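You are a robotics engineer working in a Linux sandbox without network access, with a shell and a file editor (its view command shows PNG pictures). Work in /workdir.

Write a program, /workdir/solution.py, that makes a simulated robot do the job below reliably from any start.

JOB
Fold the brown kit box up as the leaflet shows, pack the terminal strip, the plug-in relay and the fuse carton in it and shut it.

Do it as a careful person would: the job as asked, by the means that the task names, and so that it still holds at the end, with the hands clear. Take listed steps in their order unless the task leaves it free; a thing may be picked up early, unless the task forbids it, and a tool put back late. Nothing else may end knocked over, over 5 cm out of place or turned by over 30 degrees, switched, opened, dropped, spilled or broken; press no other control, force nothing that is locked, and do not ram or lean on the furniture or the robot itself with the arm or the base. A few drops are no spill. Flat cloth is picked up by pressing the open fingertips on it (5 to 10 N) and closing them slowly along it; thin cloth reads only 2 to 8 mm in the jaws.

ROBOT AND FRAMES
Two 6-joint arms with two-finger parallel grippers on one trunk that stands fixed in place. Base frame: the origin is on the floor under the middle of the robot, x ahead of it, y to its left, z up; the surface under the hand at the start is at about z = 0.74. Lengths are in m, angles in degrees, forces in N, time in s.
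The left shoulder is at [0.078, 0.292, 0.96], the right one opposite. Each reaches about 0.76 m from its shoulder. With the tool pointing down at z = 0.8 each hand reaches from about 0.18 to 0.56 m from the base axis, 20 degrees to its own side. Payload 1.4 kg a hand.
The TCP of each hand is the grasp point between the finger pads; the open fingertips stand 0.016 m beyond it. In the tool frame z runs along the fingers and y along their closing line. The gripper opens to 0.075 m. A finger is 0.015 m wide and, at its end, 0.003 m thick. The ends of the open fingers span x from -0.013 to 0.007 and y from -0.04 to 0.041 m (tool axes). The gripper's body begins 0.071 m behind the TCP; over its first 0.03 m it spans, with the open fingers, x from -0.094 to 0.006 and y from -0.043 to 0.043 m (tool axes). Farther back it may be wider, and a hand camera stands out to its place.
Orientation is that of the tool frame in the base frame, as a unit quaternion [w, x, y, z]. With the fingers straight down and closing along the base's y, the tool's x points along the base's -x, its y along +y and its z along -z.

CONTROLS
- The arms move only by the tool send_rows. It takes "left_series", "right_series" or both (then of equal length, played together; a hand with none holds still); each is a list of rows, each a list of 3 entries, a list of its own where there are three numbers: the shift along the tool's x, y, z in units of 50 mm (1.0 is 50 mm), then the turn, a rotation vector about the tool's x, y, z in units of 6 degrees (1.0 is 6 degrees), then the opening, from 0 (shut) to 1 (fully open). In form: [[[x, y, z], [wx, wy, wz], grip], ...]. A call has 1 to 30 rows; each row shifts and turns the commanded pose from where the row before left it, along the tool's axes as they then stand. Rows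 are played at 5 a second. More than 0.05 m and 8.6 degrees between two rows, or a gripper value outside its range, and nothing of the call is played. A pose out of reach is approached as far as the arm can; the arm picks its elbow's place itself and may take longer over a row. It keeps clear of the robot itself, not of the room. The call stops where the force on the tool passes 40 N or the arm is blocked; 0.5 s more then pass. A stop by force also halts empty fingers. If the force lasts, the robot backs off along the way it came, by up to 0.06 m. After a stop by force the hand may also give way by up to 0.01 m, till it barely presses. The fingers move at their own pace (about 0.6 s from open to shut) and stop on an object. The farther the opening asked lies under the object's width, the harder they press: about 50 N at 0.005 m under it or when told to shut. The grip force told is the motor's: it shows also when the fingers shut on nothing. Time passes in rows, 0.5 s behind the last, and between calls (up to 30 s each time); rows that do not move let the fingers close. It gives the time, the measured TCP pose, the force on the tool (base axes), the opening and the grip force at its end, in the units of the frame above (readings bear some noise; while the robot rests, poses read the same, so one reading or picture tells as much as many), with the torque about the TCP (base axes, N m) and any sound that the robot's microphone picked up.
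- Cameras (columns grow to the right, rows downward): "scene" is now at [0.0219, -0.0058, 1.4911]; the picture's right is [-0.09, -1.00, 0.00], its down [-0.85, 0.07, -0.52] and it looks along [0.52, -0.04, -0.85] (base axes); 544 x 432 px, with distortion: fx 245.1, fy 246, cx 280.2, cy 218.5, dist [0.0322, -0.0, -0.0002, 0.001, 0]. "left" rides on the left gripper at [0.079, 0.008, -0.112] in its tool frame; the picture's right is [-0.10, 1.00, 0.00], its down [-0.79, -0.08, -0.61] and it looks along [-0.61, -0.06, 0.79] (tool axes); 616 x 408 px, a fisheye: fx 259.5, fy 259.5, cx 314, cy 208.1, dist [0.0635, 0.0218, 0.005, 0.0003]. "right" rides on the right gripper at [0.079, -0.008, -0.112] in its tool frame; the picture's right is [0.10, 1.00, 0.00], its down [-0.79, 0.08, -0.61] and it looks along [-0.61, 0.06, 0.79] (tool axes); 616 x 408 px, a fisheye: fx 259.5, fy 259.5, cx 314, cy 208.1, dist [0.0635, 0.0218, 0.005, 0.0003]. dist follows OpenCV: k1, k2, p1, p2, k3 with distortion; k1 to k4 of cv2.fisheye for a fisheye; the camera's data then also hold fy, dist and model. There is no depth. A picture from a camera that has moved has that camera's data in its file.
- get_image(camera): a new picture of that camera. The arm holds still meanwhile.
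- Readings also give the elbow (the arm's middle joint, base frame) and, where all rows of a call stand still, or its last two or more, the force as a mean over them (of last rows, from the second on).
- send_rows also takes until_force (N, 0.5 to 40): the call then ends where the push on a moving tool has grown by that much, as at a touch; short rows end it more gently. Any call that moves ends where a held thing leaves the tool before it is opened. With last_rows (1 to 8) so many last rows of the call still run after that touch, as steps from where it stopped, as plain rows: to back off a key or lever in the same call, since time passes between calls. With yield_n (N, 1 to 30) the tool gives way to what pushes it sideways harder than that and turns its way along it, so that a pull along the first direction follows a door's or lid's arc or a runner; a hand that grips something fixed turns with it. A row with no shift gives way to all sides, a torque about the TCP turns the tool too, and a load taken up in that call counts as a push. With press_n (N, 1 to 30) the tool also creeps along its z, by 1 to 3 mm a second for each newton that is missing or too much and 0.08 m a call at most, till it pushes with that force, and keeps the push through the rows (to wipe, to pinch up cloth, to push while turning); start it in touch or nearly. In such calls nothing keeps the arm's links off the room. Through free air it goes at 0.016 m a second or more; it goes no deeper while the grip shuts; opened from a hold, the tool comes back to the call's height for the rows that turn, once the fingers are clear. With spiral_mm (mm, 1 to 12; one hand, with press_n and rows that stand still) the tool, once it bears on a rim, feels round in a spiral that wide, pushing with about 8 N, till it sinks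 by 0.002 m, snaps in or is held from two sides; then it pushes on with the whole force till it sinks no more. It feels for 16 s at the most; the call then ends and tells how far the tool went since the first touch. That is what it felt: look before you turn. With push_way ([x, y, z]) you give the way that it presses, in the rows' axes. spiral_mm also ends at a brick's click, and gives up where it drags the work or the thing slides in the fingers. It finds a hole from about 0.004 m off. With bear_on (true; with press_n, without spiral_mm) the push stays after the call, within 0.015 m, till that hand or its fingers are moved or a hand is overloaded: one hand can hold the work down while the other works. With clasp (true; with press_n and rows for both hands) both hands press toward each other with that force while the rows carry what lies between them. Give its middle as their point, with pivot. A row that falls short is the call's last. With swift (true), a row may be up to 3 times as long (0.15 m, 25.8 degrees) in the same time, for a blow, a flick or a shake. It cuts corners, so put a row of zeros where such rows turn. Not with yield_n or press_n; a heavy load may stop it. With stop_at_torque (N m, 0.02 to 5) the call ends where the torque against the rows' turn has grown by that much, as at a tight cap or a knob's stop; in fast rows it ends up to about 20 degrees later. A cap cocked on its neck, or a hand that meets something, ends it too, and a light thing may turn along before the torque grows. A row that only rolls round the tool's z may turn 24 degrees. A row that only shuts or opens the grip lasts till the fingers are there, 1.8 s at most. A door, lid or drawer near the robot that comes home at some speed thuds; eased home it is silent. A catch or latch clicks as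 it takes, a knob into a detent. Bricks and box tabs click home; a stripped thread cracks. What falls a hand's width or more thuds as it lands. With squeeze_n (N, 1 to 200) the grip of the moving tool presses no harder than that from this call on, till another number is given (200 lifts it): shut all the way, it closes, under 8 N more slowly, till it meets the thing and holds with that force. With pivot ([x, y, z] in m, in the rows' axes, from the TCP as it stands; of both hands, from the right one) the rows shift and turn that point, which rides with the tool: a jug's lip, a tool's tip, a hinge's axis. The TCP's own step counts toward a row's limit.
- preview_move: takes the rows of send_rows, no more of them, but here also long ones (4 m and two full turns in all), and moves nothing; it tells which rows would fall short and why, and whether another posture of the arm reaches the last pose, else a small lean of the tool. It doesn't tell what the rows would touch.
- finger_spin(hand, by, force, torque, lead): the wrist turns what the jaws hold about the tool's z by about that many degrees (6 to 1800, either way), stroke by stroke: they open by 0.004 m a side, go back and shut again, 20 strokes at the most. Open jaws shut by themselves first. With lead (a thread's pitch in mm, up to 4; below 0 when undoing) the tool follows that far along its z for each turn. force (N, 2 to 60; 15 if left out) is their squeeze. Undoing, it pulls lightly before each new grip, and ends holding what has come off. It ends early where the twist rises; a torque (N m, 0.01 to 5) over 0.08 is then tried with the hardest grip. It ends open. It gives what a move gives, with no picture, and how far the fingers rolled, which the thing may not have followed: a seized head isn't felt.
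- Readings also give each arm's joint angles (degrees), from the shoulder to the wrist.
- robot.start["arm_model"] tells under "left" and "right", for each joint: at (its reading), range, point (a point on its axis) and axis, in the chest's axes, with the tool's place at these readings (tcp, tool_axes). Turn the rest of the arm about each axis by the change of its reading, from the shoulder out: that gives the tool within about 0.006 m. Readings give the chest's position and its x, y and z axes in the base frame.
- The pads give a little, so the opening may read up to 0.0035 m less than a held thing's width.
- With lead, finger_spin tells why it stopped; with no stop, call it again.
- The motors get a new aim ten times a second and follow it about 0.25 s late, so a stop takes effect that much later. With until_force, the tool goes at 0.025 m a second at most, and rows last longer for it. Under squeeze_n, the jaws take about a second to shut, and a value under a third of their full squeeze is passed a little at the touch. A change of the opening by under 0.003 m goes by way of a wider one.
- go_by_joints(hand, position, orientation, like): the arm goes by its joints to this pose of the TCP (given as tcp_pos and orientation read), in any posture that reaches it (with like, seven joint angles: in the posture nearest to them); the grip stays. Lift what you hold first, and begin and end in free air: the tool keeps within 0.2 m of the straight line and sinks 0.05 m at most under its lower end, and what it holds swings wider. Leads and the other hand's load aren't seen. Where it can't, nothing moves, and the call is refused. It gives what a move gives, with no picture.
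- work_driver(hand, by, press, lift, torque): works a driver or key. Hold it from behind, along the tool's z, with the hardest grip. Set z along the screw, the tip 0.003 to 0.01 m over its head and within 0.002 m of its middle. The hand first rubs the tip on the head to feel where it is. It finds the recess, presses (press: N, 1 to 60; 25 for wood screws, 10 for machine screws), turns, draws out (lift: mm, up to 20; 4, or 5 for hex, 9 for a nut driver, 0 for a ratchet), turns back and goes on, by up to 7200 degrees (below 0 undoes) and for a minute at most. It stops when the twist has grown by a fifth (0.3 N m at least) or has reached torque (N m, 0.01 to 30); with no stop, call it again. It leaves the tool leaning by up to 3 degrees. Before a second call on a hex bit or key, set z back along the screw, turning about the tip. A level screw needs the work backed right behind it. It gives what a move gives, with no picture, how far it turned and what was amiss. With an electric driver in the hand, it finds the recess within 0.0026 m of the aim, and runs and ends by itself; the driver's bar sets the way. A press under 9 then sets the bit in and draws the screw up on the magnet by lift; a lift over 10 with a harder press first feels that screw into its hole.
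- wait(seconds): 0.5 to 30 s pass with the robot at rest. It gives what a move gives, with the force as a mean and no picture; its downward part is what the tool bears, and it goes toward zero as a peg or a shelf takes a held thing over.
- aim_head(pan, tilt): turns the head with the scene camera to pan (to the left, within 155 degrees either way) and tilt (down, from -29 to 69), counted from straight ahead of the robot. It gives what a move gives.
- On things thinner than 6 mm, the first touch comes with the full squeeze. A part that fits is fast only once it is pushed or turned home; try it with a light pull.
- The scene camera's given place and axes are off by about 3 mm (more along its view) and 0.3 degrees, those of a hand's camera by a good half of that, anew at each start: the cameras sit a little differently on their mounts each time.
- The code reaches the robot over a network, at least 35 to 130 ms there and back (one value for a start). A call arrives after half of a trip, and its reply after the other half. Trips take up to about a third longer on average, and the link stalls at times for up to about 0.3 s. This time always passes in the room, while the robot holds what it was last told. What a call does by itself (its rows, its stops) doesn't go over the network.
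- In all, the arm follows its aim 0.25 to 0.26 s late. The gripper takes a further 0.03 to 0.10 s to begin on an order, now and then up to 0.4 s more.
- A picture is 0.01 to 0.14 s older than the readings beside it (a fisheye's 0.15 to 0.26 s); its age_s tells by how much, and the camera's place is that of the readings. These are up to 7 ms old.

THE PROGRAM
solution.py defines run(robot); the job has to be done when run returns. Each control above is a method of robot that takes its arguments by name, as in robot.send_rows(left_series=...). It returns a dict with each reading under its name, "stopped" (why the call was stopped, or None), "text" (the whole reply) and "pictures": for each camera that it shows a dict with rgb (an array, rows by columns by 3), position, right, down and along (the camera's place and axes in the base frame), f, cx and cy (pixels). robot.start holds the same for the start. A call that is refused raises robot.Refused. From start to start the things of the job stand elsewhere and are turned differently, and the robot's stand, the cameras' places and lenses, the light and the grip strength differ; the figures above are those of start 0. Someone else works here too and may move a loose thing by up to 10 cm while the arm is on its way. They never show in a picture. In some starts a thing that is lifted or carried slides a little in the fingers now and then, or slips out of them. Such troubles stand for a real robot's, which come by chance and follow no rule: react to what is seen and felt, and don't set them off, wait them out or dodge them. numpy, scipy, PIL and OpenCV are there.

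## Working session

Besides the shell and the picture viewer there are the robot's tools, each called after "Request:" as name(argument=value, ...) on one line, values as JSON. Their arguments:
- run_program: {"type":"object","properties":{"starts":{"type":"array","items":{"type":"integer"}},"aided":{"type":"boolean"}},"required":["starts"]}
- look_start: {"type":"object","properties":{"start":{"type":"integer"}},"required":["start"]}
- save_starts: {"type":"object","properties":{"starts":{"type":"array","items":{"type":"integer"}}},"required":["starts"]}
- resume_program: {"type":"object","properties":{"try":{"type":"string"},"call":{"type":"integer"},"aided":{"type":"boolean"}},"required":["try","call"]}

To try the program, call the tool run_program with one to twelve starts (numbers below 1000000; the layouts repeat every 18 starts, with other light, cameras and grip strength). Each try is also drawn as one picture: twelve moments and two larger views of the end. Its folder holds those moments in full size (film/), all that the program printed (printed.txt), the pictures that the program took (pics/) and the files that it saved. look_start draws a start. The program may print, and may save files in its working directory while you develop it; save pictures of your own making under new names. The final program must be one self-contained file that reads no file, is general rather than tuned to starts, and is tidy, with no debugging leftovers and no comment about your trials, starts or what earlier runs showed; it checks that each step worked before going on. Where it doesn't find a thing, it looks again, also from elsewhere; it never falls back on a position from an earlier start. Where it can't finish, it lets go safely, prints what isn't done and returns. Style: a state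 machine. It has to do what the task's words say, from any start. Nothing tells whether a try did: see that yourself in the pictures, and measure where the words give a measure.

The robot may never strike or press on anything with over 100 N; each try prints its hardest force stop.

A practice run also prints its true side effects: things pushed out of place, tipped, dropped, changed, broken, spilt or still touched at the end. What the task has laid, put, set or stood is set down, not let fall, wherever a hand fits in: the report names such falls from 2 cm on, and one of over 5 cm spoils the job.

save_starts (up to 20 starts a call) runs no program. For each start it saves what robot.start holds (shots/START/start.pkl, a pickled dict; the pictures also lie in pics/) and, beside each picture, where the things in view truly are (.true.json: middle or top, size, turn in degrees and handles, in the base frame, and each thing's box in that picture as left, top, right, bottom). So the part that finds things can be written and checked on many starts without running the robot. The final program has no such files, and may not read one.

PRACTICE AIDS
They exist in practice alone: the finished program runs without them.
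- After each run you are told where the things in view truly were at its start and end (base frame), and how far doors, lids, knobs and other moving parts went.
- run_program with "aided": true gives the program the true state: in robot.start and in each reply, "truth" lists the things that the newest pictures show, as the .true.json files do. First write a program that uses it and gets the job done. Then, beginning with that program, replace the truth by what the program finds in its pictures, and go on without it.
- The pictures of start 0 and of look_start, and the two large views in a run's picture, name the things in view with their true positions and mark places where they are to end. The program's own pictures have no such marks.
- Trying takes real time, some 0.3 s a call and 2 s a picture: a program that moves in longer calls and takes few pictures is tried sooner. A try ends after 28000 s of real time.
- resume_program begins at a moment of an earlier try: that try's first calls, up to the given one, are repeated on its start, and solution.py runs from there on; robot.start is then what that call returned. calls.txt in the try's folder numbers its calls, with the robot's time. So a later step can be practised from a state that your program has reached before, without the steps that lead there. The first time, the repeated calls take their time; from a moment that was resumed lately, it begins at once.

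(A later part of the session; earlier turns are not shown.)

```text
truly, at the start (base frame, m): brown kit box middle [0.35, 0.092, 0.741], turned -26.0 degrees; terminal strip middle [0.462, 0.495, 0.75], turned 166.0 degrees; brown kit box inside top [0.351, 0.093, 0.743], turned -26.0 degrees; plug-in relay middle [0.303, 0.435, 0.75], turned 138.0 degrees; fuse carton middle [0.379, -0.28, 0.75], turned 147.0 degrees; brown kit box front wall middle [0.303, -0.003, 0.741], turned to -0.0 degrees (shut 90.0, open 0.0); brown kit box wall top middle [0.291, -0.028, 0.741], turned to -0.0 degrees (shut 90.0, open 0.0); brown kit box inner wall middle [0.279, -0.052, 0.741], turned to 0.0 degrees (shut 90.0, open 0.0); brown kit box left front ear middle [0.199, 0.047, 0.741], turned to -0.0 degrees (shut 90.0, open 0.0); brown kit box left side middle [0.247, 0.143, 0.741], turned to 0.0 degrees (shut 90.0, open 0.0); brown kit box left lid wing middle [0.349, 0.326, 0.741], turned to 0.0 degrees (shut 90.0, open 0.0); brown kit box right front ear middle [0.406, -0.056, 0.741], turned to -0.0 degrees (shut 90.0, open 0.0); brown kit box right side middle [0.454, 0.04, 0.741], turned to 0.0 degrees (shut 90.0, open 0.0); brown kit box left back ear middle [0.293, 0.237, 0.741], turned to 0.0 degrees (shut 90.0, open 0.0); brown kit box lid middle [0.442, 0.277, 0.741], turned to 0.0 degrees (shut 90.0, open 0.0); brown kit box lid flap middle [0.484, 0.363, 0.741], turned to 0.0 degrees (shut 90.0, open 0.0)
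truly, at the end (base frame, m): brown kit box middle [0.409, -0.056, 0.741], turned 0.0 degrees; terminal strip middle [0.399, -0.049, 0.753], turned 90.0 degrees; brown kit box inside top [0.409, -0.054, 0.743], turned 0.0 degrees; plug-in relay middle [0.359, -0.056, 0.753], turned 90.0 degrees; fuse carton middle [0.454, -0.055, 0.753], turned -91.0 degrees; brown kit box left front ear middle [0.347, -0.135, 0.766], turned to 89.6 degrees (shut 90.0, open 0.0); brown kit box wall top middle [0.41, -0.135, 0.79], turned to 80.7 degrees (shut 90.0, open 0.0); brown kit box front wall middle [0.41, -0.138, 0.766], turned to 89.5 degrees (shut 90.0, open 0.0); brown kit box inner wall middle [0.41, -0.131, 0.767], turned to 98.3 degrees (shut 90.0, open 0.0); brown kit box left side middle [0.318, -0.056, 0.766], turned to 89.6 degrees (shut 90.0, open 0.0); brown kit box left lid wing middle [0.324, -0.052, 0.768], turned to 94.3 degrees (shut 90.0, open 0.0); brown kit box lid middle [0.409, -0.049, 0.787], turned to 94.4 degrees (shut 90.0, open 0.0); brown kit box left back ear middle [0.344, 0.022, 0.766], turned to 89.4 degrees (shut 90.0, open 0.0)
truly, parts that move: brown kit box front wall turns from 90 (shut) to 0 (open) degrees: -0 at the start, -0.1 to 90.7 on the way, 89.5 at the end; brown kit box wall top turns from 90 (shut) to 0 (open) degrees: -0 at the start, -0 to 98.2 on the way, 80.7 at the end; brown kit box inner wall turns from 90 (shut) to 0 (open) degrees: 0 at the start, 0 to 110.4 on the way, 98.3 at the end; brown kit box left front ear turns from 90 (shut) to 0 (open) degrees: -0 at the start, -18.6 to 146.3 on the way, 89.6 at the end; brown kit box left side turns from 90 (shut) to 0 (open) degrees: 0 at the start, 0 to 142.7 on the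 way, 89.6 at the end; brown kit box left lid wing turns from 90 (shut) to 0 (open) degrees: 0 at the start, 0 to 157.9 on the way, 94.3 at the end; brown kit box right front ear turns from 90 (shut) to 0 (open) degrees: -0 at the start, -25.4 to 145.7 on the way, 89.6 at the end; brown kit box right side turns from 90 (shut) to 0 (open) degrees: 0 at the start, 0 to 146.8 on the way, 89.7 at the end
#961 The box is folded, packed and shut.

start 60: the program ran to its end; ended at 1700 s after 913 calls; force stops 0; side effects: none; picture: runs/072_start60/film.png
truly, at the start (base frame, m): brown kit box middle [0.375, 0.141, 0.741], turned 149.0 degrees; terminal strip middle [0.419, 0.499, 0.75], turned -38.0 degrees; brown kit box inside top [0.374, 0.139, 0.743], turned 149.0 degrees; plug-in relay middle [0.256, 0.463, 0.75], turned -94.0 degrees; fuse carton middle [0.48, -0.253, 0.75], turned 99.0 degrees; brown kit box lid middle [0.267, -0.035, 0.741], turned to 0.0 degrees (shut 90.0, open 0.0); brown kit box back wall middle [0.32, 0.05, 0.741], turned to -0.0 degrees (shut 90.0, open 0.0); brown kit box right lid wing middle [0.176, 0.017, 0.741], turned to 0.0 degrees (shut 90.0, open 0.0); brown kit box right back ear middle [0.222, 0.111, 0.741], turned to 0.0 degrees (shut 90.0, open 0.0); brown kit box left lid wing middle [0.356, -0.093, 0.741], turned to 0.0 degrees (shut 90.0, open 0.0); brown kit box lid flap middle [0.217, -0.117, 0.741], turned to 0.0 degrees (shut 90.0, open 0.0); brown kit box left back ear middle [0.419, -0.009, 0.741], turned to 0.0 degrees (shut 90.0, open 0.0); brown kit box right side middle [0.276, 0.201, 0.741], turned to 0.0 degrees (shut 90.0, open 0.0); brown kit box right front ear middle [0.333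, 0.293, 0.741], turned to -0.0 degrees (shut 90.0, open 0.0); brown kit box left side middle [0.474, 0.08, 0.741], turned to 0.0 degrees (shut 90.0, open 0.0); brown kit box front wall middle [0.43, 0.231, 0.741], turned to -0.0 degrees (shut 90.0, open 0.0)
truly, at the end (base frame, m): brown kit box middle [0.415, 0.047, 0.741], turned 177.0 degrees; brown kit box inside top [0.415, 0.045, 0.743], turned 177.0 degrees; brown kit box wall top middle [0.42, 0.125, 0.79], turned to 80.8 degrees (shut 90.0, open 0.0); brown kit box front wall middle [0.42, 0.128, 0.766], turned to 89.5 degrees (shut 90.0, open 0.0); brown kit box inner wall middle [0.42, 0.121, 0.767], turned to 98.2 degrees (shut 90.0, open 0.0); brown kit box right side middle [0.324, 0.052, 0.766], turned to 89.7 degrees (shut 90.0, open 0.0); brown kit box right lid wing middle [0.33, 0.047, 0.768], turned to 96.1 degrees (shut 90.0, open 0.0); brown kit box lid middle [0.415, 0.04, 0.786], turned to 94.7 degrees (shut 90.0, open 0.0); brown kit box right back ear middle [0.346, -0.027, 0.766], turned to 92.0 degrees (shut 90.0, open 0.0)
truly, parts that move: brown kit box lid turns from 90 (shut) to 0 (open) degrees: 0 at the start, -0.7 to 94.7 on the way, 94.7 at the end; brown kit box back wall turns from 90 (shut) to 0 (open) degrees: -0 at the start, -0.8 to 90.7 on the way, 87.8 at the end; brown kit box right lid wing turns from 90 (shut) to 0 (open) degrees: 0 at the start, 0 to 160.4 on the way, 96.1 at the end; brown kit box right back ear turns from 90 (shut) to 0 (open) degrees: 0 at the start, -16.8 to 158.5 on the way, 92 at the end; brown kit box left lid wing turns from 90 (shut) to 0 (open) degrees: 0 at the start, 0 to 154.5 on the way, 92.2 at the end; brown kit box lid flap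 turns from 90 (shut) to 0 (open) degrees: 0 at the start, 0 to 100.5 on the way, 85.1 at the end; brown kit box left back ear turns from 90 (shut) to 0 (open) degrees: 0 at the start, -27.8 to 155.6 on the way, 91.7 at the end; brown kit box right side turns from 90 (shut) to 0 (open) degrees: 0 at the start, 0 to 142 on the way, 89.7 at the end
#68 Setback while raising the sides: the box is not where it was
#913 The box is folded, packed and shut.

start 61: the program ran to its end; ended at 1762 s after 952 calls; force stops 0; side effects: none; picture: runs/072_start61/film.png
truly, at the start (base frame, m): brown kit box middle [0.297, 0.098, 0.741], turned -180.0 degrees; terminal strip middle [0.464, 0.314, 0.75], turned 45.0 degrees; brown kit box inside top [0.297, 0.096, 0.743], turned -180.0 degrees; plug-in relay middle [0.253, 0.444, 0.75], turned -47.0 degrees; fuse carton middle [0.461, -0.225, 0.75], turned -154.0 degrees; brown kit box inner wall middle [0.296, 0.258, 0.741], turned to 0.0 degrees (shut 90.0, open 0.0); brown kit box wall top middle [0.296, 0.231, 0.741], turned to -0.0 degrees (shut 90.0, open 0.0); brown kit box back wall middle [0.297, -0.008, 0.741], turned to -0.0 degrees (shut 90.0, open 0.0); brown kit box front wall middle [0.296, 0.204, 0.741], turned to -0.0 degrees (shut 90.0, open 0.0); brown kit box lid middle [0.298, -0.108, 0.741], turned to 0.0 degrees (shut 90.0, open 0.0); brown kit box right back ear middle [0.182, -0.008, 0.741], turned to 0.0 degrees (shut 90.0, open 0.0); brown kit box left front ear middle [0.412, 0.206, 0.741], turned to -0.0 degrees (shut 90.0, open 0.0); brown kit box right lid wing middle [0.192, -0.112, 0.741], turned to 0.0 degrees (shut 90.0, open 0.0); brown kit box left back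 ear middle [0.413, -0.007, 0.741], turned to 0.0 degrees (shut 90.0, open 0.0); brown kit box right side middle [0.181, 0.097, 0.741], turned to 0.0 degrees (shut 90.0, open 0.0); brown kit box right front ear middle [0.181, 0.205, 0.741], turned to -0.0 degrees (shut 90.0, open 0.0)
truly, at the end (base frame, m): brown kit box middle [0.396, 0.045, 0.741], turned 178.0 degrees; brown kit box inside top [0.396, 0.043, 0.743], turned 178.0 degrees; brown kit box wall top middle [0.398, 0.123, 0.79], turned to 80.8 degrees (shut 90.0, open 0.0); brown kit box front wall middle [0.399, 0.127, 0.766], turned to 89.5 degrees (shut 90.0, open 0.0); brown kit box inner wall middle [0.398, 0.12, 0.767], turned to 98.3 degrees (shut 90.0, open 0.0); brown kit box lid flap middle [0.398, 0.115, 0.771], turned to 87.3 degrees (shut 90.0, open 0.0); brown kit box right side middle [0.304, 0.048, 0.766], turned to 89.4 degrees (shut 90.0, open 0.0); brown kit box right lid wing middle [0.311, 0.044, 0.772], turned to 95.5 degrees (shut 90.0, open 0.0); brown kit box lid middle [0.396, 0.038, 0.79], turned to 92.1 degrees (shut 90.0, open 0.0); brown kit box right back ear middle [0.329, -0.032, 0.766], turned to 89.4 degrees (shut 90.0, open 0.0); brown kit box back wall middle [0.394, -0.038, 0.766], turned to 87.3 degrees (shut 90.0, open 0.0)
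truly, parts that move: brown kit box inner wall turns from 90 (shut) to 0 (open) degrees: 0 at the start, 0 to 111.1 on the way, 98.3 at the end; brown kit box wall top turns from 90 (shut) to 0 (open) degrees: -0 at the start, -0.1 to 97.7 on the way, 80.8 at the end; brown kit box back wall turns from 90 (shut) to 0 (open) degrees: -0 at the start, -1.1 to 90.7 on the way, 87.3 at the end; brown kit box front wall turns from 90 (shut) to 0 (open) degrees: -0 at the start, -0.2 to 90.6 on the way, 89.5 at the end; brown kit box lid turns from 90 (shut) to 0 (open) degrees: 0 at the start, -0.7 to 92.1 on the way, 92.1 at the end; brown kit box right back ear turns from 90 (shut) to 0 (open) degrees: 0 at the start, -34.5 to 159 on the way, 89.4 at the end; brown kit box left front ear turns from 90 (shut) to 0 (open) degrees: -0 at the start, -24 to 145.8 on the way, 89.6 at the end; brown kit box right lid wing turns from 90 (shut) to 0 (open) degrees: 0 at the start, 0 to 160.1 on the way, 95.5 at the end
#952 The box is folded, packed and shut.

start 62: the program ran to its end; ended at 1837 s after 1030 calls; force stops 1, the hardest at 40 N; side effects: none; picture: runs/072_start62/film.png
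truly, at the start (base frame, m): brown kit box middle [0.494, 0.1, 0.741], turned -172.0 degrees; terminal strip middle [0.651, 0.35, 0.75], turned -111.0 degrees; brown kit box inside top [0.494, 0.098, 0.743], turned -172.0 degrees; plug-in relay middle [0.46, 0.376, 0.75], turned -83.0 degrees; fuse carton middle [0.353, -0.309, 0.75], turned 109.0 degrees; brown kit box right front ear middle [0.365, 0.19, 0.741], turned to -0.0 degrees (shut 90.0, open 0.0); brown kit box inner wall middle [0.472, 0.258, 0.741], turned to 0.0 degrees (shut 90.0, open 0.0); brown kit box wall top middle [0.475, 0.232, 0.741], turned to -0.0 degrees (shut 90.0, open 0.0); brown kit box front wall middle [0.479, 0.205, 0.741], turned to -0.0 degrees (shut 90.0, open 0.0); brown kit box right side middle [0.38, 0.084, 0.741], turned to 0.0 degrees (shut 90.0, open 0.0); brown kit box right back ear middle [0.394, -0.021, 0.741], turned to 0.0 degrees (shut 90.0, open 0.0); brown kit box right lid wing middle [0.419, -0.122, 0.741], turned to 0.0 degrees (shut 90.0, open 0.0); brown kit box back wall middle [0.509, -0.005, 0.741], turned to -0.0 degrees (shut 90.0, open 0.0); brown kit box left front ear middle [0.593, 0.222, 0.741], turned to -0.0 degrees (shut 90.0, open 0.0); brown kit box lid middle [0.523, -0.104, 0.741], turned to 0.0 degrees (shut 90.0, open 0.0); brown kit box left side middle [0.609, 0.116, 0.741], turned to 0.0 degrees (shut 90.0, open 0.0)
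truly, at the end (base frame, m): brown kit box middle [0.412, 0.047, 0.741], turned 179.0 degrees; brown kit box inside top [0.412, 0.045, 0.743], turned 179.0 degrees; brown kit box wall top middle [0.414, 0.125, 0.79], turned to 81.2 degrees (shut 90.0, open 0.0); brown kit box front wall middle [0.414, 0.128, 0.766], turned to 89.5 degrees (shut 90.0, open 0.0); brown kit box inner wall middle [0.414, 0.121, 0.767], turned to 97.9 degrees (shut 90.0, open 0.0); brown kit box right side middle [0.321, 0.048, 0.766], turned to 89.7 degrees (shut 90.0, open 0.0); brown kit box right lid wing middle [0.327, 0.043, 0.768], turned to 94.9 degrees (shut 90.0, open 0.0); brown kit box lid middle [0.412, 0.039, 0.786], turned to 94.9 degrees (shut 90.0, open 0.0); brown kit box right back ear middle [0.347, -0.031, 0.766], turned to 89.4 degrees (shut 90.0, open 0.0); brown kit box back wall middle [0.411, -0.036, 0.766], turned to 87.5 degrees (shut 90.0, open 0.0)
truly, parts that move: brown kit box right front ear turns from 90 (shut) to 0 (open) degrees: -0 at the start, -20.3 to 145.7 on the way, 89.6 at the end; brown kit box inner wall turns from 90 (shut) to 0 (open) degrees: 0 at the start, 0 to 104.2 on the way, 97.9 at the end; brown kit box wall top turns from 90 (shut) to 0 (open) degrees: -0 at the start, -0 to 97.7 on the way, 81.2 at the end; brown kit box front wall turns from 90 (shut) to 0 (open) degrees: -0 at the start, -0.2 to 90.6 on the way, 89.5 at the end; brown kit box right side turns from 90 (shut) to 0 (open) degrees: 0 at the start, 0 to 143.3 on the way, 89.7 at the end; brown kit box right back ear turns from 90 (shut) to 0 (open) degrees: 0 at the start, -20.3 to 159.3 on the way, 89.4 at the end; brown kit box right lid wing turns from 90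 (shut) to 0 (open) degrees: 0 at the start, 0 to 159.3 on the way, 94.9 at the end; brown kit box back wall turns from 90 (shut) to 0 (open) degrees: -0 at the start, -1.3 to 90.7 on the way, 87.5 at the end
#273 Setback while raising the sides: stopped in row 3 (left hand): the force on the tool passed its limit at 40 N (the readings are from after the stop); the commanded pose is now the measured one
#801 Setback while raising the back wall: the box is not where it was
#1030 The box is folded, packed and shut.

start 63: the program ran to its end; ended at 401 s after 264 calls; force stops 0; side effects: none; picture: runs/072_start63/film.png
truly, at the start (base frame, m): brown kit box middle [0.349, -0.072, 0.741], turned -150.0 degrees; terminal strip middle [0.581, 0.129, 0.75], turned 85.0 degrees; brown kit box inside top [0.349, -0.074, 0.743], turned -150.0 degrees; plug-in relay middle [0.464, 0.182, 0.75], turned 6.0 degrees; fuse carton middle [0.357, -0.458, 0.75], turned 92.0 degrees; brown kit box right side middle [0.248, -0.13, 0.741], turned to 0.0 degrees (shut 90.0, open 0.0); brown kit box right back ear middle [0.3, -0.221, 0.741], turned to 0.0 degrees (shut 90.0, open 0.0); brown kit box back wall middle [0.401, -0.164, 0.741], turned to -0.0 degrees (shut 90.0, open 0.0); brown kit box right front ear middle [0.195, -0.036, 0.741], turned to -0.0 degrees (shut 90.0, open 0.0); brown kit box right lid wing middle [0.361, -0.306, 0.741], turned to 0.0 degrees (shut 90.0, open 0.0); brown kit box front wall middle [0.296, 0.02, 0.741], turned to -0.0 degrees (shut 90.0, open 0.0); brown kit box lid middle [0.451, -0.251, 0.741], turned to 0.0 degrees (shut 90.0, open 0.0); brown kit box wall top middle [0.282, 0.043, 0.741], turned to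 -0.0 degrees (shut 90.0, open 0.0); brown kit box left side middle [0.449, -0.015, 0.741], turned to 0.0 degrees (shut 90.0, open 0.0); brown kit box left back ear middle [0.501, -0.106, 0.741], turned to 0.0 degrees (shut 90.0, open 0.0); brown kit box inner wall middle [0.269, 0.067, 0.741], turned to 0.0 degrees (shut 90.0, open 0.0)
truly, at the end (base frame, m): brown kit box middle [0.349, -0.072, 0.741], turned -150.0 degrees; terminal strip middle [0.663, 0.121, 0.75], turned 80.0 degrees; brown kit box inside top [0.349, -0.074, 0.743], turned -150.0 degrees; plug-in relay middle [0.399, 0.352, 0.75], turned 9.0 degrees; fuse carton middle [0.357, -0.458, 0.75], turned 92.0 degrees; brown kit box right lid wing middle [0.361, -0.306, 0.741], turned to 0.0 degrees (shut 90.0, open 0.0); brown kit box right back ear middle [0.3, -0.221, 0.741], turned to 0.0 degrees (shut 90.0, open 0.0); brown kit box right side middle [0.248, -0.13, 0.741], turned to 0.0 degrees (shut 90.0, open 0.0); brown kit box lid middle [0.451, -0.251, 0.741], turned to 0.0 degrees (shut 90.0, open 0.0); brown kit box back wall middle [0.401, -0.164, 0.741], turned to -0.0 degrees (shut 90.0, open 0.0); brown kit box lid flap middle [0.498, -0.335, 0.741], turned to 0.0 degrees (shut 90.0, open 0.0); brown kit box inner wall middle [0.269, 0.067, 0.741], turned to 0.0 degrees (shut 90.0, open 0.0); brown kit box left front ear middle [0.396, 0.078, 0.741], turned to -0.0 degrees (shut 90.0, open 0.0); brown kit box right front ear middle [0.195, -0.036, 0.741], turned to -0.0 degrees (shut 90.0, open 0.0); brown kit box wall top middle [0.282, 0.043, 0.741], turned to -0.0 degrees (shut 90.0, open 0.0); brown kit box left lid wing middle [0.544, -0.202, 0.741], turned to 0.0 degrees (shut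 90.0, open 0.0)
truly, parts that move: brown kit box right side turns from 90 (shut) to 0 (open) degrees: 0 at the start, 0 to 0 on the way, 0 at the end; brown kit box right back ear turns from 90 (shut) to 0 (open) degrees: 0 at the start, 0 to 0 on the way, 0 at the end; brown kit box back wall turns from 90 (shut) to 0 (open) degrees: -0 at the start, -0 to -0 on the way, -0 at the end; brown kit box right front ear turns from 90 (shut) to 0 (open) degrees: -0 at the start, -0 to -0 on the way, -0 at the end; brown kit box right lid wing turns from 90 (shut) to 0 (open) degrees: 0 at the start, 0 to 0 on the way, 0 at the end; brown kit box front wall turns from 90 (shut) to 0 (open) degrees: -0 at the start, -0 to -0 on the way, -0 at the end; brown kit box lid turns from 90 (shut) to 0 (open) degrees: 0 at the start, 0 to 0 on the way, 0 at the end; brown kit box wall top turns from 90 (shut) to 0 (open) degrees: -0 at the start, -0 to -0 on the way, -0 at the end
#84 Setback while clearing the work area: a part lies out of reach
#103 Setback while clearing the work area: a part lies out of reach
#123 Setback while clearing the work area: a part lies out of reach
#144 Setback while clearing the work area: a part lies out of reach
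#164 Setback while clearing the work area: a part lies out of reach
#185 Setback while clearing the work area: a part lies out of reach
#203 Setback while clearing the work area: a part lies out of reach
#221 Setback while clearing the work area: a part lies out of reach
#237 Setback while clearing the work area: a part lies out of reach
#258 Setback while clearing the work area: a part lies out of reach
#264 Not done: clearing the work area; raising the sides; folding the ears in; raising and locking the front wall; creasing the wings and the flap; raising the back wall; packing the parts; shutting the lid

start 65: the program ran to its end; ended at 1885 s after 1048 calls; force stops 0; side effects: none; picture: runs/072_start65/film.png
truly, at the start (base frame, m): brown kit box middle [0.444, 0.134, 0.741], turned -179.0 degrees; terminal strip middle [0.509, 0.439, 0.75], turned -33.0 degrees; brown kit box inside top [0.444, 0.132, 0.743], turned -179.0 degrees; plug-in relay middle [0.388, 0.418, 0.75], turned 89.0 degrees; fuse carton middle [0.631, -0.232, 0.75], turned 156.0 degrees; brown kit box right back ear middle [0.332, 0.026, 0.741], turned to 0.0 degrees (shut 90.0, open 0.0); brown kit box right front ear middle [0.326, 0.238, 0.741], turned to -0.0 degrees (shut 90.0, open 0.0); brown kit box right lid wing middle [0.344, -0.078, 0.741], turned to 0.0 degrees (shut 90.0, open 0.0); brown kit box inner wall middle [0.44, 0.294, 0.741], turned to 0.0 degrees (shut 90.0, open 0.0); brown kit box wall top middle [0.441, 0.267, 0.741], turned to -0.0 degrees (shut 90.0, open 0.0); brown kit box right side middle [0.329, 0.131, 0.741], turned to 0.0 degrees (shut 90.0, open 0.0); brown kit box front wall middle [0.442, 0.24, 0.741], turned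 to -0.0 degrees (shut 90.0, open 0.0); brown kit box back wall middle [0.447, 0.028, 0.741], turned to -0.0 degrees (shut 90.0, open 0.0); brown kit box lid middle [0.45, -0.072, 0.741], turned to 0.0 degrees (shut 90.0, open 0.0); brown kit box lid flap middle [0.452, -0.168, 0.741], turned to 0.0 degrees (shut 90.0, open 0.0); brown kit box left front ear middle [0.557, 0.244, 0.741], turned to -0.0 degrees (shut 90.0, open 0.0)
truly, at the end (base frame, m): brown kit box middle [0.421, 0.058, 0.741], turned 177.0 degrees; brown kit box inside top [0.421, 0.056, 0.743], turned 177.0 degrees; brown kit box wall top middle [0.425, 0.136, 0.79], turned to 81.7 degrees (shut 90.0, open 0.0); brown kit box front wall middle [0.425, 0.139, 0.766], turned to 89.5 degrees (shut 90.0, open 0.0); brown kit box inner wall middle [0.425, 0.132, 0.767], turned to 97.4 degrees (shut 90.0, open 0.0); brown kit box lid flap middle [0.425, 0.128, 0.768], turned to 86.3 degrees (shut 90.0, open 0.0); brown kit box right side middle [0.329, 0.063, 0.766], turned to 89.9 degrees (shut 90.0, open 0.0); brown kit box right lid wing middle [0.335, 0.058, 0.77], turned to 94.4 degrees (shut 90.0, open 0.0); brown kit box lid middle [0.42, 0.051, 0.788], turned to 93.3 degrees (shut 90.0, open 0.0); brown kit box right back ear middle [0.352, -0.017, 0.765], turned to 89.4 degrees (shut 90.0, open 0.0)
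truly, parts that move: brown kit box right back ear turns from 90 (shut) to 0 (open) degrees: 0 at the start, -47.3 to 158.1 on the way, 89.4 at the end; brown kit box right front ear turns from 90 (shut) to 0 (open) degrees: -0 at the start, -47.3 to 145.5 on the way, 89.6 at the end; brown kit box right lid wing turns from 90 (shut) to 0 (open) degrees: 0 at the start, 0 to 158.4 on the way, 94.4 at the end; brown kit box inner wall turns from 90 (shut) to 0 (open) degrees: 0 at the start, -0.1 to 108.3 on the way, 97.4 at the end; brown kit box wall top turns from 90 (shut) to 0 (open) degrees: -0 at the start, -0 to 97.7 on the way, 81.7 at the end; brown kit box right side turns from 90 (shut) to 0 (open) degrees: 0 at the start, 0 to 151.4 on the way, 89.9 at the end; brown kit box front wall turns from 90 (shut) to 0 (open) degrees: -0 at the start, -0.2 to 90.6 on the way, 89.5 at the end; brown kit box back wall turns from 90 (shut) to 0 (open) degrees: -0 at the start, -1.3 to 90.6 on the way, 87.4 at the end
#809 Setback while raising the back wall: the box is not where it was
#1048 The box is folded, packed and shut.

start 66: the program ran to its end; ended at 1803 s after 1019 calls; force stops 1, the hardest at 40 N; side effects: none; picture: runs/072_start66/film.png
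truly, at the start (base frame, m): brown kit box middle [0.313, -0.006, 0.741], turned 157.0 degrees; terminal strip middle [0.44, 0.286, 0.75], turned -85.0 degrees; brown kit box inside top [0.312, -0.007, 0.743], turned 157.0 degrees; plug-in relay middle [0.554, 0.158, 0.75], turned 175.0 degrees; fuse carton middle [0.408, -0.381, 0.75], turned -53.0 degrees; brown kit box back wall middle [0.272, -0.103, 0.741], turned to -0.0 degrees (shut 90.0, open 0.0); brown kit box left back ear middle [0.378, -0.148, 0.741], turned to 0.0 degrees (shut 90.0, open 0.0); brown kit box lid middle [0.233, -0.195, 0.741], turned to 0.0 degrees (shut 90.0, open 0.0); brown kit box left lid wing middle [0.328, -0.24, 0.741], turned to 0.0 degrees (shut 90.0, open 0.0); brown kit box left side middle [0.42, -0.051, 0.741], turned to 0.0 degrees (shut 90.0, open 0.0); brown kit box wall top middle [0.365, 0.117, 0.741], turned to -0.0 degrees (shut 90.0, open 0.0); brown kit box front wall middle [0.354, 0.092, 0.741], turned to -0.0 degrees (shut 90.0, open 0.0); brown kit box right front ear middle [0.249, 0.138, 0.741], turned to -0.0 degrees (shut 90.0, open 0.0); brown kit box inner wall middle [0.376, 0.142, 0.741], turned to 0.0 degrees (shut 90.0, open 0.0); brown kit box right back ear middle [0.166, -0.057, 0.741], turned to 0.0 degrees (shut 90.0, open 0.0); brown kit box right lid wing middle [0.134, -0.157, 0.741], turned to 0.0 degrees (shut 90.0, open 0.0)
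truly, at the end (base frame, m): brown kit box middle [0.41, 0.068, 0.741], turned -180.0 degrees; brown kit box inside top [0.41, 0.067, 0.743], turned -180.0 degrees; brown kit box wall top middle [0.409, 0.147, 0.79], turned to 80.1 degrees (shut 90.0, open 0.0); brown kit box front wall middle [0.409, 0.15, 0.766], turned to 89.5 degrees (shut 90.0, open 0.0); brown kit box inner wall middle [0.409, 0.143, 0.767], turned to 98.9 degrees (shut 90.0, open 0.0); brown kit box right side middle [0.318, 0.068, 0.766], turned to 89.9 degrees (shut 90.0, open 0.0); brown kit box right lid wing middle [0.324, 0.063, 0.768], turned to 95.0 degrees (shut 90.0, open 0.0); brown kit box lid middle [0.41, 0.061, 0.786], turned to 94.9 degrees (shut 90.0, open 0.0); brown kit box right back ear middle [0.346, -0.011, 0.766], turned to 89.4 degrees (shut 90.0, open 0.0); brown kit box back wall middle [0.41, -0.014, 0.766], turned to 87.5 degrees (shut 90.0, open 0.0)
truly, parts that move: brown kit box back wall turns from 90 (shut) to 0 (open) degrees: -0 at the start, -1.5 to 90.7 on the way, 87.5 at the end; brown kit box left back ear turns from 90 (shut) to 0 (open) degrees: 0 at the start, -27 to 148 on the way, 89.4 at the end; brown kit box lid turns from 90 (shut) to 0 (open) degrees: 0 at the start, -3.2 to 94.9 on the way, 94.9 at the end; brown kit box left lid wing turns from 90 (shut) to 0 (open) degrees: 0 at the start, -0.1 to 151.8 on the way, 90.3 at the end; brown kit box left side turns from 90 (shut) to 0 (open) degrees: 0 at the start, 0 to 147.2 on the way, 89.7 at the end; brown kit box wall top turns from 90 (shut) to 0 (open) degrees: -0 at the start, -0 to 98 on the way, 80.1 at the end; brown kit box front wall turns from 90 (shut) to 0 (open) degrees: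 -0 at the start, -0.2 to 90.6 on the way, 89.5 at the end; brown kit box right front ear turns from 90 (shut) to 0 (open) degrees: -0 at the start, -20.7 to 145.3 on the way, 89.6 at the end
#132 Setback while raising the sides: the box is not where it was
#647 Setback while creasing the wings and the flap: stopped in row 5 (right hand): the force on the tool passed its limit at 40 N (the readings are from after the stop); the commanded pose is now the measured one
#1019 The box is folded, packed and shut.

start 67: the program ran to its end; ended at 2742 s after 1551 calls; force stops 1, the hardest at 40 N; side effects: none; picture: runs/072_start67/film.png
truly, at the start (base frame, m): brown kit box middle [0.357, 0.029, 0.741], turned -148.0 degrees; terminal strip middle [0.541, 0.273, 0.75], turned -151.0 degrees; brown kit box inside top [0.358, 0.028, 0.743], turned -148.0 degrees; plug-in relay middle [0.394, 0.4, 0.75], turned 94.0 degrees; fuse carton middle [0.639, -0.394, 0.75], turned 8.0 degrees; brown kit box right side middle [0.258, -0.032, 0.741], turned to 0.0 degrees (shut 90.0, open 0.0); brown kit box left front ear middle [0.398, 0.181, 0.741], turned to -0.0 degrees (shut 90.0, open 0.0); brown kit box wall top middle [0.286, 0.142, 0.741], turned to -0.0 degrees (shut 90.0, open 0.0); brown kit box front wall middle [0.301, 0.119, 0.741], turned to -0.0 degrees (shut 90.0, open 0.0); brown kit box inner wall middle [0.272, 0.165, 0.741], turned to 0.0 degrees (shut 90.0, open 0.0); brown kit box right back ear middle [0.314, -0.121, 0.741], turned to 0.0 degrees (shut 90.0, open 0.0); brown kit box right front ear middle [0.202, 0.059, 0.741], turned to -0.0 degrees (shut 90.0, open 0.0); brown kit box left side middle [0.455, 0.09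, 0.741], turned to 0.0 degrees (shut 90.0, open 0.0); brown kit box back wall middle [0.413, -0.061, 0.741], turned to -0.0 degrees (shut 90.0, open 0.0); brown kit box right lid wing middle [0.378, -0.205, 0.741], turned to 0.0 degrees (shut 90.0, open 0.0); brown kit box lid middle [0.466, -0.146, 0.741], turned to 0.0 degrees (shut 90.0, open 0.0)
truly, at the end (base frame, m): brown kit box middle [0.38, 0.044, 0.741], turned 177.0 degrees; terminal strip middle [0.28, 0.446, 0.75], turned -150.0 degrees; brown kit box inside top [0.38, 0.043, 0.743], turned 177.0 degrees; plug-in relay middle [0.394, 0.4, 0.75], turned 94.0 degrees; fuse carton middle [0.394, -0.45, 0.75], turned -25.0 degrees; brown kit box lid flap middle [0.362, -0.257, 0.742], turned to 0.0 degrees (shut 90.0, open 0.0); brown kit box right lid wing middle [0.262, -0.158, 0.742], turned to 0.1 degrees (shut 90.0, open 0.0); brown kit box lid middle [0.368, -0.162, 0.742], turned to -0.2 degrees (shut 90.0, open 0.0); brown kit box wall top middle [0.387, 0.155, 0.783], turned to 32.8 degrees (shut 90.0, open 0.0); brown kit box right front ear middle [0.321, 0.128, 0.767], turned to 86.8 degrees (shut 90.0, open 0.0); brown kit box inner wall middle [0.386, 0.134, 0.795], turned to 73.9 degrees (shut 90.0, open 0.0); brown kit box front wall middle [0.386, 0.14, 0.761], turned to 52.3 degrees (shut 90.0, open 0.0); brown kit box left lid wing middle [0.473, -0.171, 0.742], turned to 0.2 degrees (shut 90.0, open 0.0); brown kit box right side middle [0.288, 0.05, 0.766], turned to 86.4 degrees (shut 90.0, open 0.0); brown kit box left front ear middle [0.448, 0.12, 0.767], turned to 87.0 degrees (shut 90.0, open 0.0); brown kit box back wall middle [0.374, -0.061, 0.742], turned to 0.1 degrees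 (shut 90.0, open 0.0)
truly, parts that move: brown kit box right side turns from 90 (shut) to 0 (open) degrees: 0 at the start, 0 to 144.1 on the way, 86.4 at the end; brown kit box left front ear turns from 90 (shut) to 0 (open) degrees: -0 at the start, -24.7 to 145.6 on the way, 87 at the end; brown kit box wall top turns from 90 (shut) to 0 (open) degrees: -0 at the start, -0.1 to 61.7 on the way, 32.8 at the end; brown kit box front wall turns from 90 (shut) to 0 (open) degrees: -0 at the start, -0.1 to 90.7 on the way, 52.3 at the end; brown kit box inner wall turns from 90 (shut) to 0 (open) degrees: 0 at the start, -0.1 to 128.8 on the way, 73.9 at the end; brown kit box right back ear turns from 90 (shut) to 0 (open) degrees: 0 at the start, -22.4 to 158.8 on the way, 93 at the end; brown kit box right front ear turns from 90 (shut) to 0 (open) degrees: -0 at the start, -22.5 to 145.4 on the way, 86.8 at the end; brown kit box left side turns from 90 (shut) to 0 (open) degrees: 0 at the start, 0 to 146.6 on the way, 88 at the end
#262 Setback while raising the sides: stopped in row 2 (left hand): the force on the tool passed its limit at 40 N (the readings are from after the stop); the commanded pose is now the measured one
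#729 Setback while raising and locking the front wall: the front wall does not stay rolled over
#1063 Setback while raising and locking the front wall: the front wall does not stay rolled over
#1394 Setback while raising and locking the front wall: the front wall does not stay rolled over
#1541 Setback while raising and locking the front wall: the time is up
#1551 Not done: raising and locking the front wall; creasing the wings and the flap; raising the back wall; packing the parts; shutting the lid

start 69: the program ran to its end; ended at 1860 s after 999 calls; force stops 2, the hardest at 40 N; side effects: none; picture: runs/072_start69/film.png
truly, at the start (base frame, m): brown kit box middle [0.407, 0.043, 0.741], turned -146.0 degrees; terminal strip middle [0.661, 0.222, 0.75], turned 11.0 degrees; brown kit box inside top [0.407, 0.042, 0.743], turned -146.0 degrees; plug-in relay middle [0.411, 0.31, 0.75], turned -68.0 degrees; fuse carton middle [0.481, -0.348, 0.75], turned 71.0 degrees; brown kit box inner wall middle [0.317, 0.176, 0.741], turned to 0.0 degrees (shut 90.0, open 0.0); brown kit box right back ear middle [0.369, -0.109, 0.741], turned to 0.0 degrees (shut 90.0, open 0.0); brown kit box wall top middle [0.332, 0.154, 0.741], turned to -0.0 degrees (shut 90.0, open 0.0); brown kit box front wall middle [0.348, 0.131, 0.741], turned to -0.0 degrees (shut 90.0, open 0.0); brown kit box right side middle [0.31, -0.021, 0.741], turned to 0.0 degrees (shut 90.0, open 0.0); brown kit box left front ear middle [0.443, 0.197, 0.741], turned to -0.0 degrees (shut 90.0, open 0.0); brown kit box right lid wing middle [0.436, -0.19, 0.741], turned to 0.0 degrees (shut 90.0, open 0.0); brown kit box back wall middle [0.465, -0.045, 0.741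], turned to -0.0 degrees (shut 90.0, open 0.0); brown kit box right front ear middle [0.251, 0.068, 0.741], turned to -0.0 degrees (shut 90.0, open 0.0); brown kit box left side middle [0.503, 0.108, 0.741], turned to 0.0 degrees (shut 90.0, open 0.0); brown kit box lid middle [0.522, -0.128, 0.741], turned to 0.0 degrees (shut 90.0, open 0.0)
truly, at the end (base frame, m): brown kit box middle [0.414, 0.047, 0.741], turned 176.0 degrees; brown kit box inside top [0.414, 0.045, 0.743], turned 176.0 degrees; brown kit box wall top middle [0.42, 0.125, 0.79], turned to 81.2 degrees (shut 90.0, open 0.0); brown kit box front wall middle [0.42, 0.128, 0.766], turned to 89.5 degrees (shut 90.0, open 0.0); brown kit box inner wall middle [0.419, 0.121, 0.767], turned to 97.9 degrees (shut 90.0, open 0.0); brown kit box lid flap middle [0.419, 0.117, 0.765], turned to 85.3 degrees (shut 90.0, open 0.0); brown kit box right side middle [0.322, 0.054, 0.766], turned to 89.6 degrees (shut 90.0, open 0.0); brown kit box right lid wing middle [0.329, 0.049, 0.769], turned to 96.3 degrees (shut 90.0, open 0.0); brown kit box right back ear middle [0.344, -0.027, 0.766], turned to 89.5 degrees (shut 90.0, open 0.0); brown kit box lid middle [0.413, 0.04, 0.787], turned to 94.4 degrees (shut 90.0, open 0.0); brown kit box back wall middle [0.408, -0.036, 0.766], turned to 87.5 degrees (shut 90.0, open 0.0)
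truly, parts that move: brown kit box inner wall turns from 90 (shut) to 0 (open) degrees: 0 at the start, 0 to 107.8 on the way, 97.9 at the end; brown kit box right back ear turns from 90 (shut) to 0 (open) degrees: 0 at the start, -27.2 to 157.7 on the way, 89.5 at the end; brown kit box wall top turns from 90 (shut) to 0 (open) degrees: -0 at the start, -0 to 98.1 on the way, 81.2 at the end; brown kit box front wall turns from 90 (shut) to 0 (open) degrees: -0 at the start, -0.1 to 90.6 on the way, 89.5 at the end; brown kit box right side turns from 90 (shut) to 0 (open) degrees: 0 at the start, 0 to 145.8 on the way, 89.6 at the end; brown kit box left front ear turns from 90 (shut) to 0 (open) degrees: -0 at the start, -26.9 to 144.9 on the way, 89.6 at the end; brown kit box right lid wing turns from 90 (shut) to 0 (open) degrees: 0 at the start, 0 to 161.3 on the way, 96.3 at the end; brown kit box back wall turns from 90 (shut) to 0 (open) degrees: -0 at the start, -0.8 to 90.7 on the way, 87.5 at the end
#123 Setback while raising the sides: the box is not where it was
#245 Setback while raising the sides: stopped in row 3 (left hand): the force on the tool passed its limit at 40 N (the readings are from after the stop); the commanded pose is now the measured one
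#272 Setback while raising the sides: stopped in row 4 (left hand): the force on the tool passed its limit at 40 N (the readings are from after the stop); the commanded pose is now the measured one
#999 The box is folded, packed and shut.
```

```bash
cd /workdir; sed -n 8,40p runs/072_start63/log.txt | cut -c1-170; echo ======; grep -n "" runs/072_start67/log.txt | sed -n '/== .* front/,$p' | head -62 | cut -c1-190
```

```text
  #23 p7 track right 1.00 box [360.3 -68.2 210.1] 
== #24 t38 r65 clear
> #24 t38 r65 take plug-in relay
  #31 p8 sight plug-in relay fit 0.94 [467.  190.2] 6
  #37 p9 sight plug-in relay fit 0.94 [466.7 188.7] 9
> #42 t58 r91 park left plug-in relay 
  #55 p10 sight plug-in relay fit 0.93 [399.7 360.3] 12
> #55 t73 r115 take terminal strip
  #62 p11 sight terminal strip fit 0.94 [589.7 141.4] 84
  #67 p12 sight terminal strip fit 0.92 [652.5 133.9] 84
  #74 p13 sight terminal strip fit 0.91 [654.9 137.2] 87
  #84 p14 sight terminal strip fit 0.91 [672.  135.5] 81
Setback while clearing the work area: a part lies out of reach
  #93 p15 track scene 0.97 box [ 360.1  -68.5 -149.9] 
  #97 p16 gauge l 1.00 box [ 359.9  -70.9 -149.9] 
== #97 t134 r194 clear
> #97 t134 r194 take terminal strip
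  #103 p17 sight terminal strip fit 0.94 [672.6 133. ] 81
Setback while clearing the work area: a part lies out of reach
  #112 p18 track scene 0.97 box [ 359.9  -68.5 -149.9] 
  #116 p19 gauge l 1.00 box [ 359.8  -71.  -149.9] 
== #116 t164 r227 clear
> #116 t164 r227 take terminal strip
  #123 p20 sight terminal strip fit 0.95 [672.6 131.3] 81
Setback while clearing the work area: a part lies out of reach
  #132 p21 track scene 0.97 box [ 359.8  -68.6 -149.9] 
  #136 p22 gauge l 1.00 box [ 359.7  -70.8 -149.9] 
== #136 t196 r260 clear
> #136 t196 r260 take terminal strip
  #144 p23 sight terminal strip fit 0.95 [671.7 130.1] 81
Setback while clearing the work area: a part lies out of reach
  #153 p24 track scene 0.97 box [ 359.7  -68.7 -149.9] 
  #157 p25 gauge l 1.00 box [ 359.6  -70.7 -149.9] 
======
100:== #443 t797 r1230 front
101:> #443 t797 r1230 prise left  49 0 33
102:  #446 p74 look l 0.82 box [372.5  50.1 178.9] 
103:  #457 p76 gauge l 0.85 box [374.   51.2 178.8] top 9
104:> #457 t819 r1271 prise left  49 10 33
105:  #460 p77 look l 0.87 box [373.4  51.5 179.1] 
106:  #470 p79 gauge l 0.81 box [374.   53.9 178.9] top 21
107:> #470 t851 r1314 raise_front
108:  #475 p80 look r 0.86 box [373.6  54.8 178.9] 
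109:  #480 p81 look l 0.75 box [373.6  54.4 179.1] front -2
110:   !! call 484 stopped stopped in row 9 (left hand): the held thing left the tool; the commanded pose is now the measured one
111:   !! call 485 stopped stopped in row 2 (left hand): the held thing left the tool; the commanded pose is now the measured one
112:   !! call 486 stopped stopped in row 2 (left hand): the held thing left the tool; the commanded pose is now the measured one
113:   !! call 487 stopped stopped in row 2 (left hand): the held thing left the tool; the commanded pose is now the measured one
114:   !! call 488 stopped stopped in row 2 (left hand): the held thing left the tool; the commanded pose is now the measured one
115:   !! call 489 stopped stopped in row 2 (left hand): the held thing left the tool; the commanded pose is now the measured one
116:   !! call 490 stopped stopped in row 2 (left hand): the held thing left the tool; the commanded pose is now the measured one
117:   !! call 491 stopped stopped in row 2 (left hand): the held thing left the tool; the commanded pose is now the measured one
118:   !! call 492 stopped stopped in row 2 (left hand): the held thing left the tool; the commanded pose is now the measured one
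119:   !! call 493 stopped stopped in row 2 (left hand): the held thing left the tool; the commanded pose is now the measured one
120:   !! call 494 stopped stopped in row 2 (left hand): the held thing left the tool; the commanded pose is now the measured one
121:   !! call 495 stopped stopped in row 2 (left hand): the held thing left the tool; the commanded pose is now the measured one
122:   !! call 496 stopped stopped in row 2 (left hand): the held thing left the tool; the commanded pose is now the measured one
123:   !! call 497 stopped stopped in row 2 (left hand): the held thing left the tool; the commanded pose is now the measured one
124:   !! call 498 stopped stopped in row 2 (left hand): the held thing left the tool; the commanded pose is now the measured one
125:   !! call 499 stopped stopped in row 2 (left hand): the held thing left the tool; the commanded pose is now the measured one
126:   !! call 500 stopped stopped in row 2 (left hand): the held thing left the tool; the commanded pose is now the measured one
127:   !! call 501 stopped stopped in row 2 (left hand): the held thing left the tool; the commanded pose is now the measured one
128:   !! call 502 stopped stopped in row 2 (left hand): the held thing left the tool; the commanded pose is now the measured one
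129:   !! call 503 stopped stopped in row 2 (left hand): the held thing left the tool; the commanded pose is now the measured one
130:   !! call 504 stopped stopped in row 2 (left hand): the held thing left the tool; the commanded pose is now the measured one
131:   !! call 505 stopped stopped in row 2 (left hand): the held thing left the tool; the commanded pose is now the measured one
132:   !! call 506 stopped stopped in row 2 (left hand): the held thing left the tool; the commanded pose is now the measured one
133:   !! call 507 stopped stopped in row 2 (left hand): the held thing left the tool; the commanded pose is now the measured one
134:  #525 p83 gauge l 0.77 box [371.7  31.5 179.4] front 38 top 17 inner 6 be- 92
135:> #525 t956 r1479 roll_front
136:  #532 p84 look r 0.79 box [372.   31.4 179.3] 
137:  #539 p85 look l 0.78 box [371.4  32.1 179.5] 
138:> #545 t994 r1524 lock_front 
139:  #561 p87 gauge l 0.38 box [372.5  31.7 179. ] front 52 top 51 inner 48
140:> #561 t1022 r1578 roll_front
141:  #568 p88 look r 0.51 box [372.7  30.4 179.3] 
142:  #578 p89 look l 0.69 box [372.6  30.9 179.3] 
143:> #582 t1058 r1620 lock_front 
144:  #598 p91 gauge l 0.83 box [374.1  30.8 178.9] 
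145:> #598 t1087 r1684 roll_front
146:  #602 p92 look r 0.54 box [374.4  29.8 179.2] 
147:  #613 p93 look l 0.71 box [374.3  30.2 179.1] 
148:> #617 t1123 r1732 lock_front 
149:  #633 p95 gauge l 0.71 box [374.7  29.7 178.7] top 31 inner 72
150:> #633 t1151 r1787 roll_front
151:  #637 p96 look r 0.62 box [374.7  30.7 178.9] 
152:  #647 p97 look l 0.91 box [375.   30.1 179.1] 
153:   !! call 651 stopped stopped in row 1 (left hand): the held thing left the tool; the commanded pose is now the measured one
154:> #652 t1185 r1833 lock_front 
155:  #670 p99 gauge l 0.78 box [375.2  30.3 178.7] top 33
156:> #670 t1214 r1891 roll_front
157:  #673 p100 look r 0.67 box [375.1  31.3 178.7] be+ 94
158:  #678 p101 look l 0.90 box [375.1  30.  178.8] 
159:> #682 t1242 r1923 lock_front 
160:  #698 p103 gauge l 0.76 box [375.7  29.5 178.3] 
161:> #698 t1269 r1971 roll_front
```

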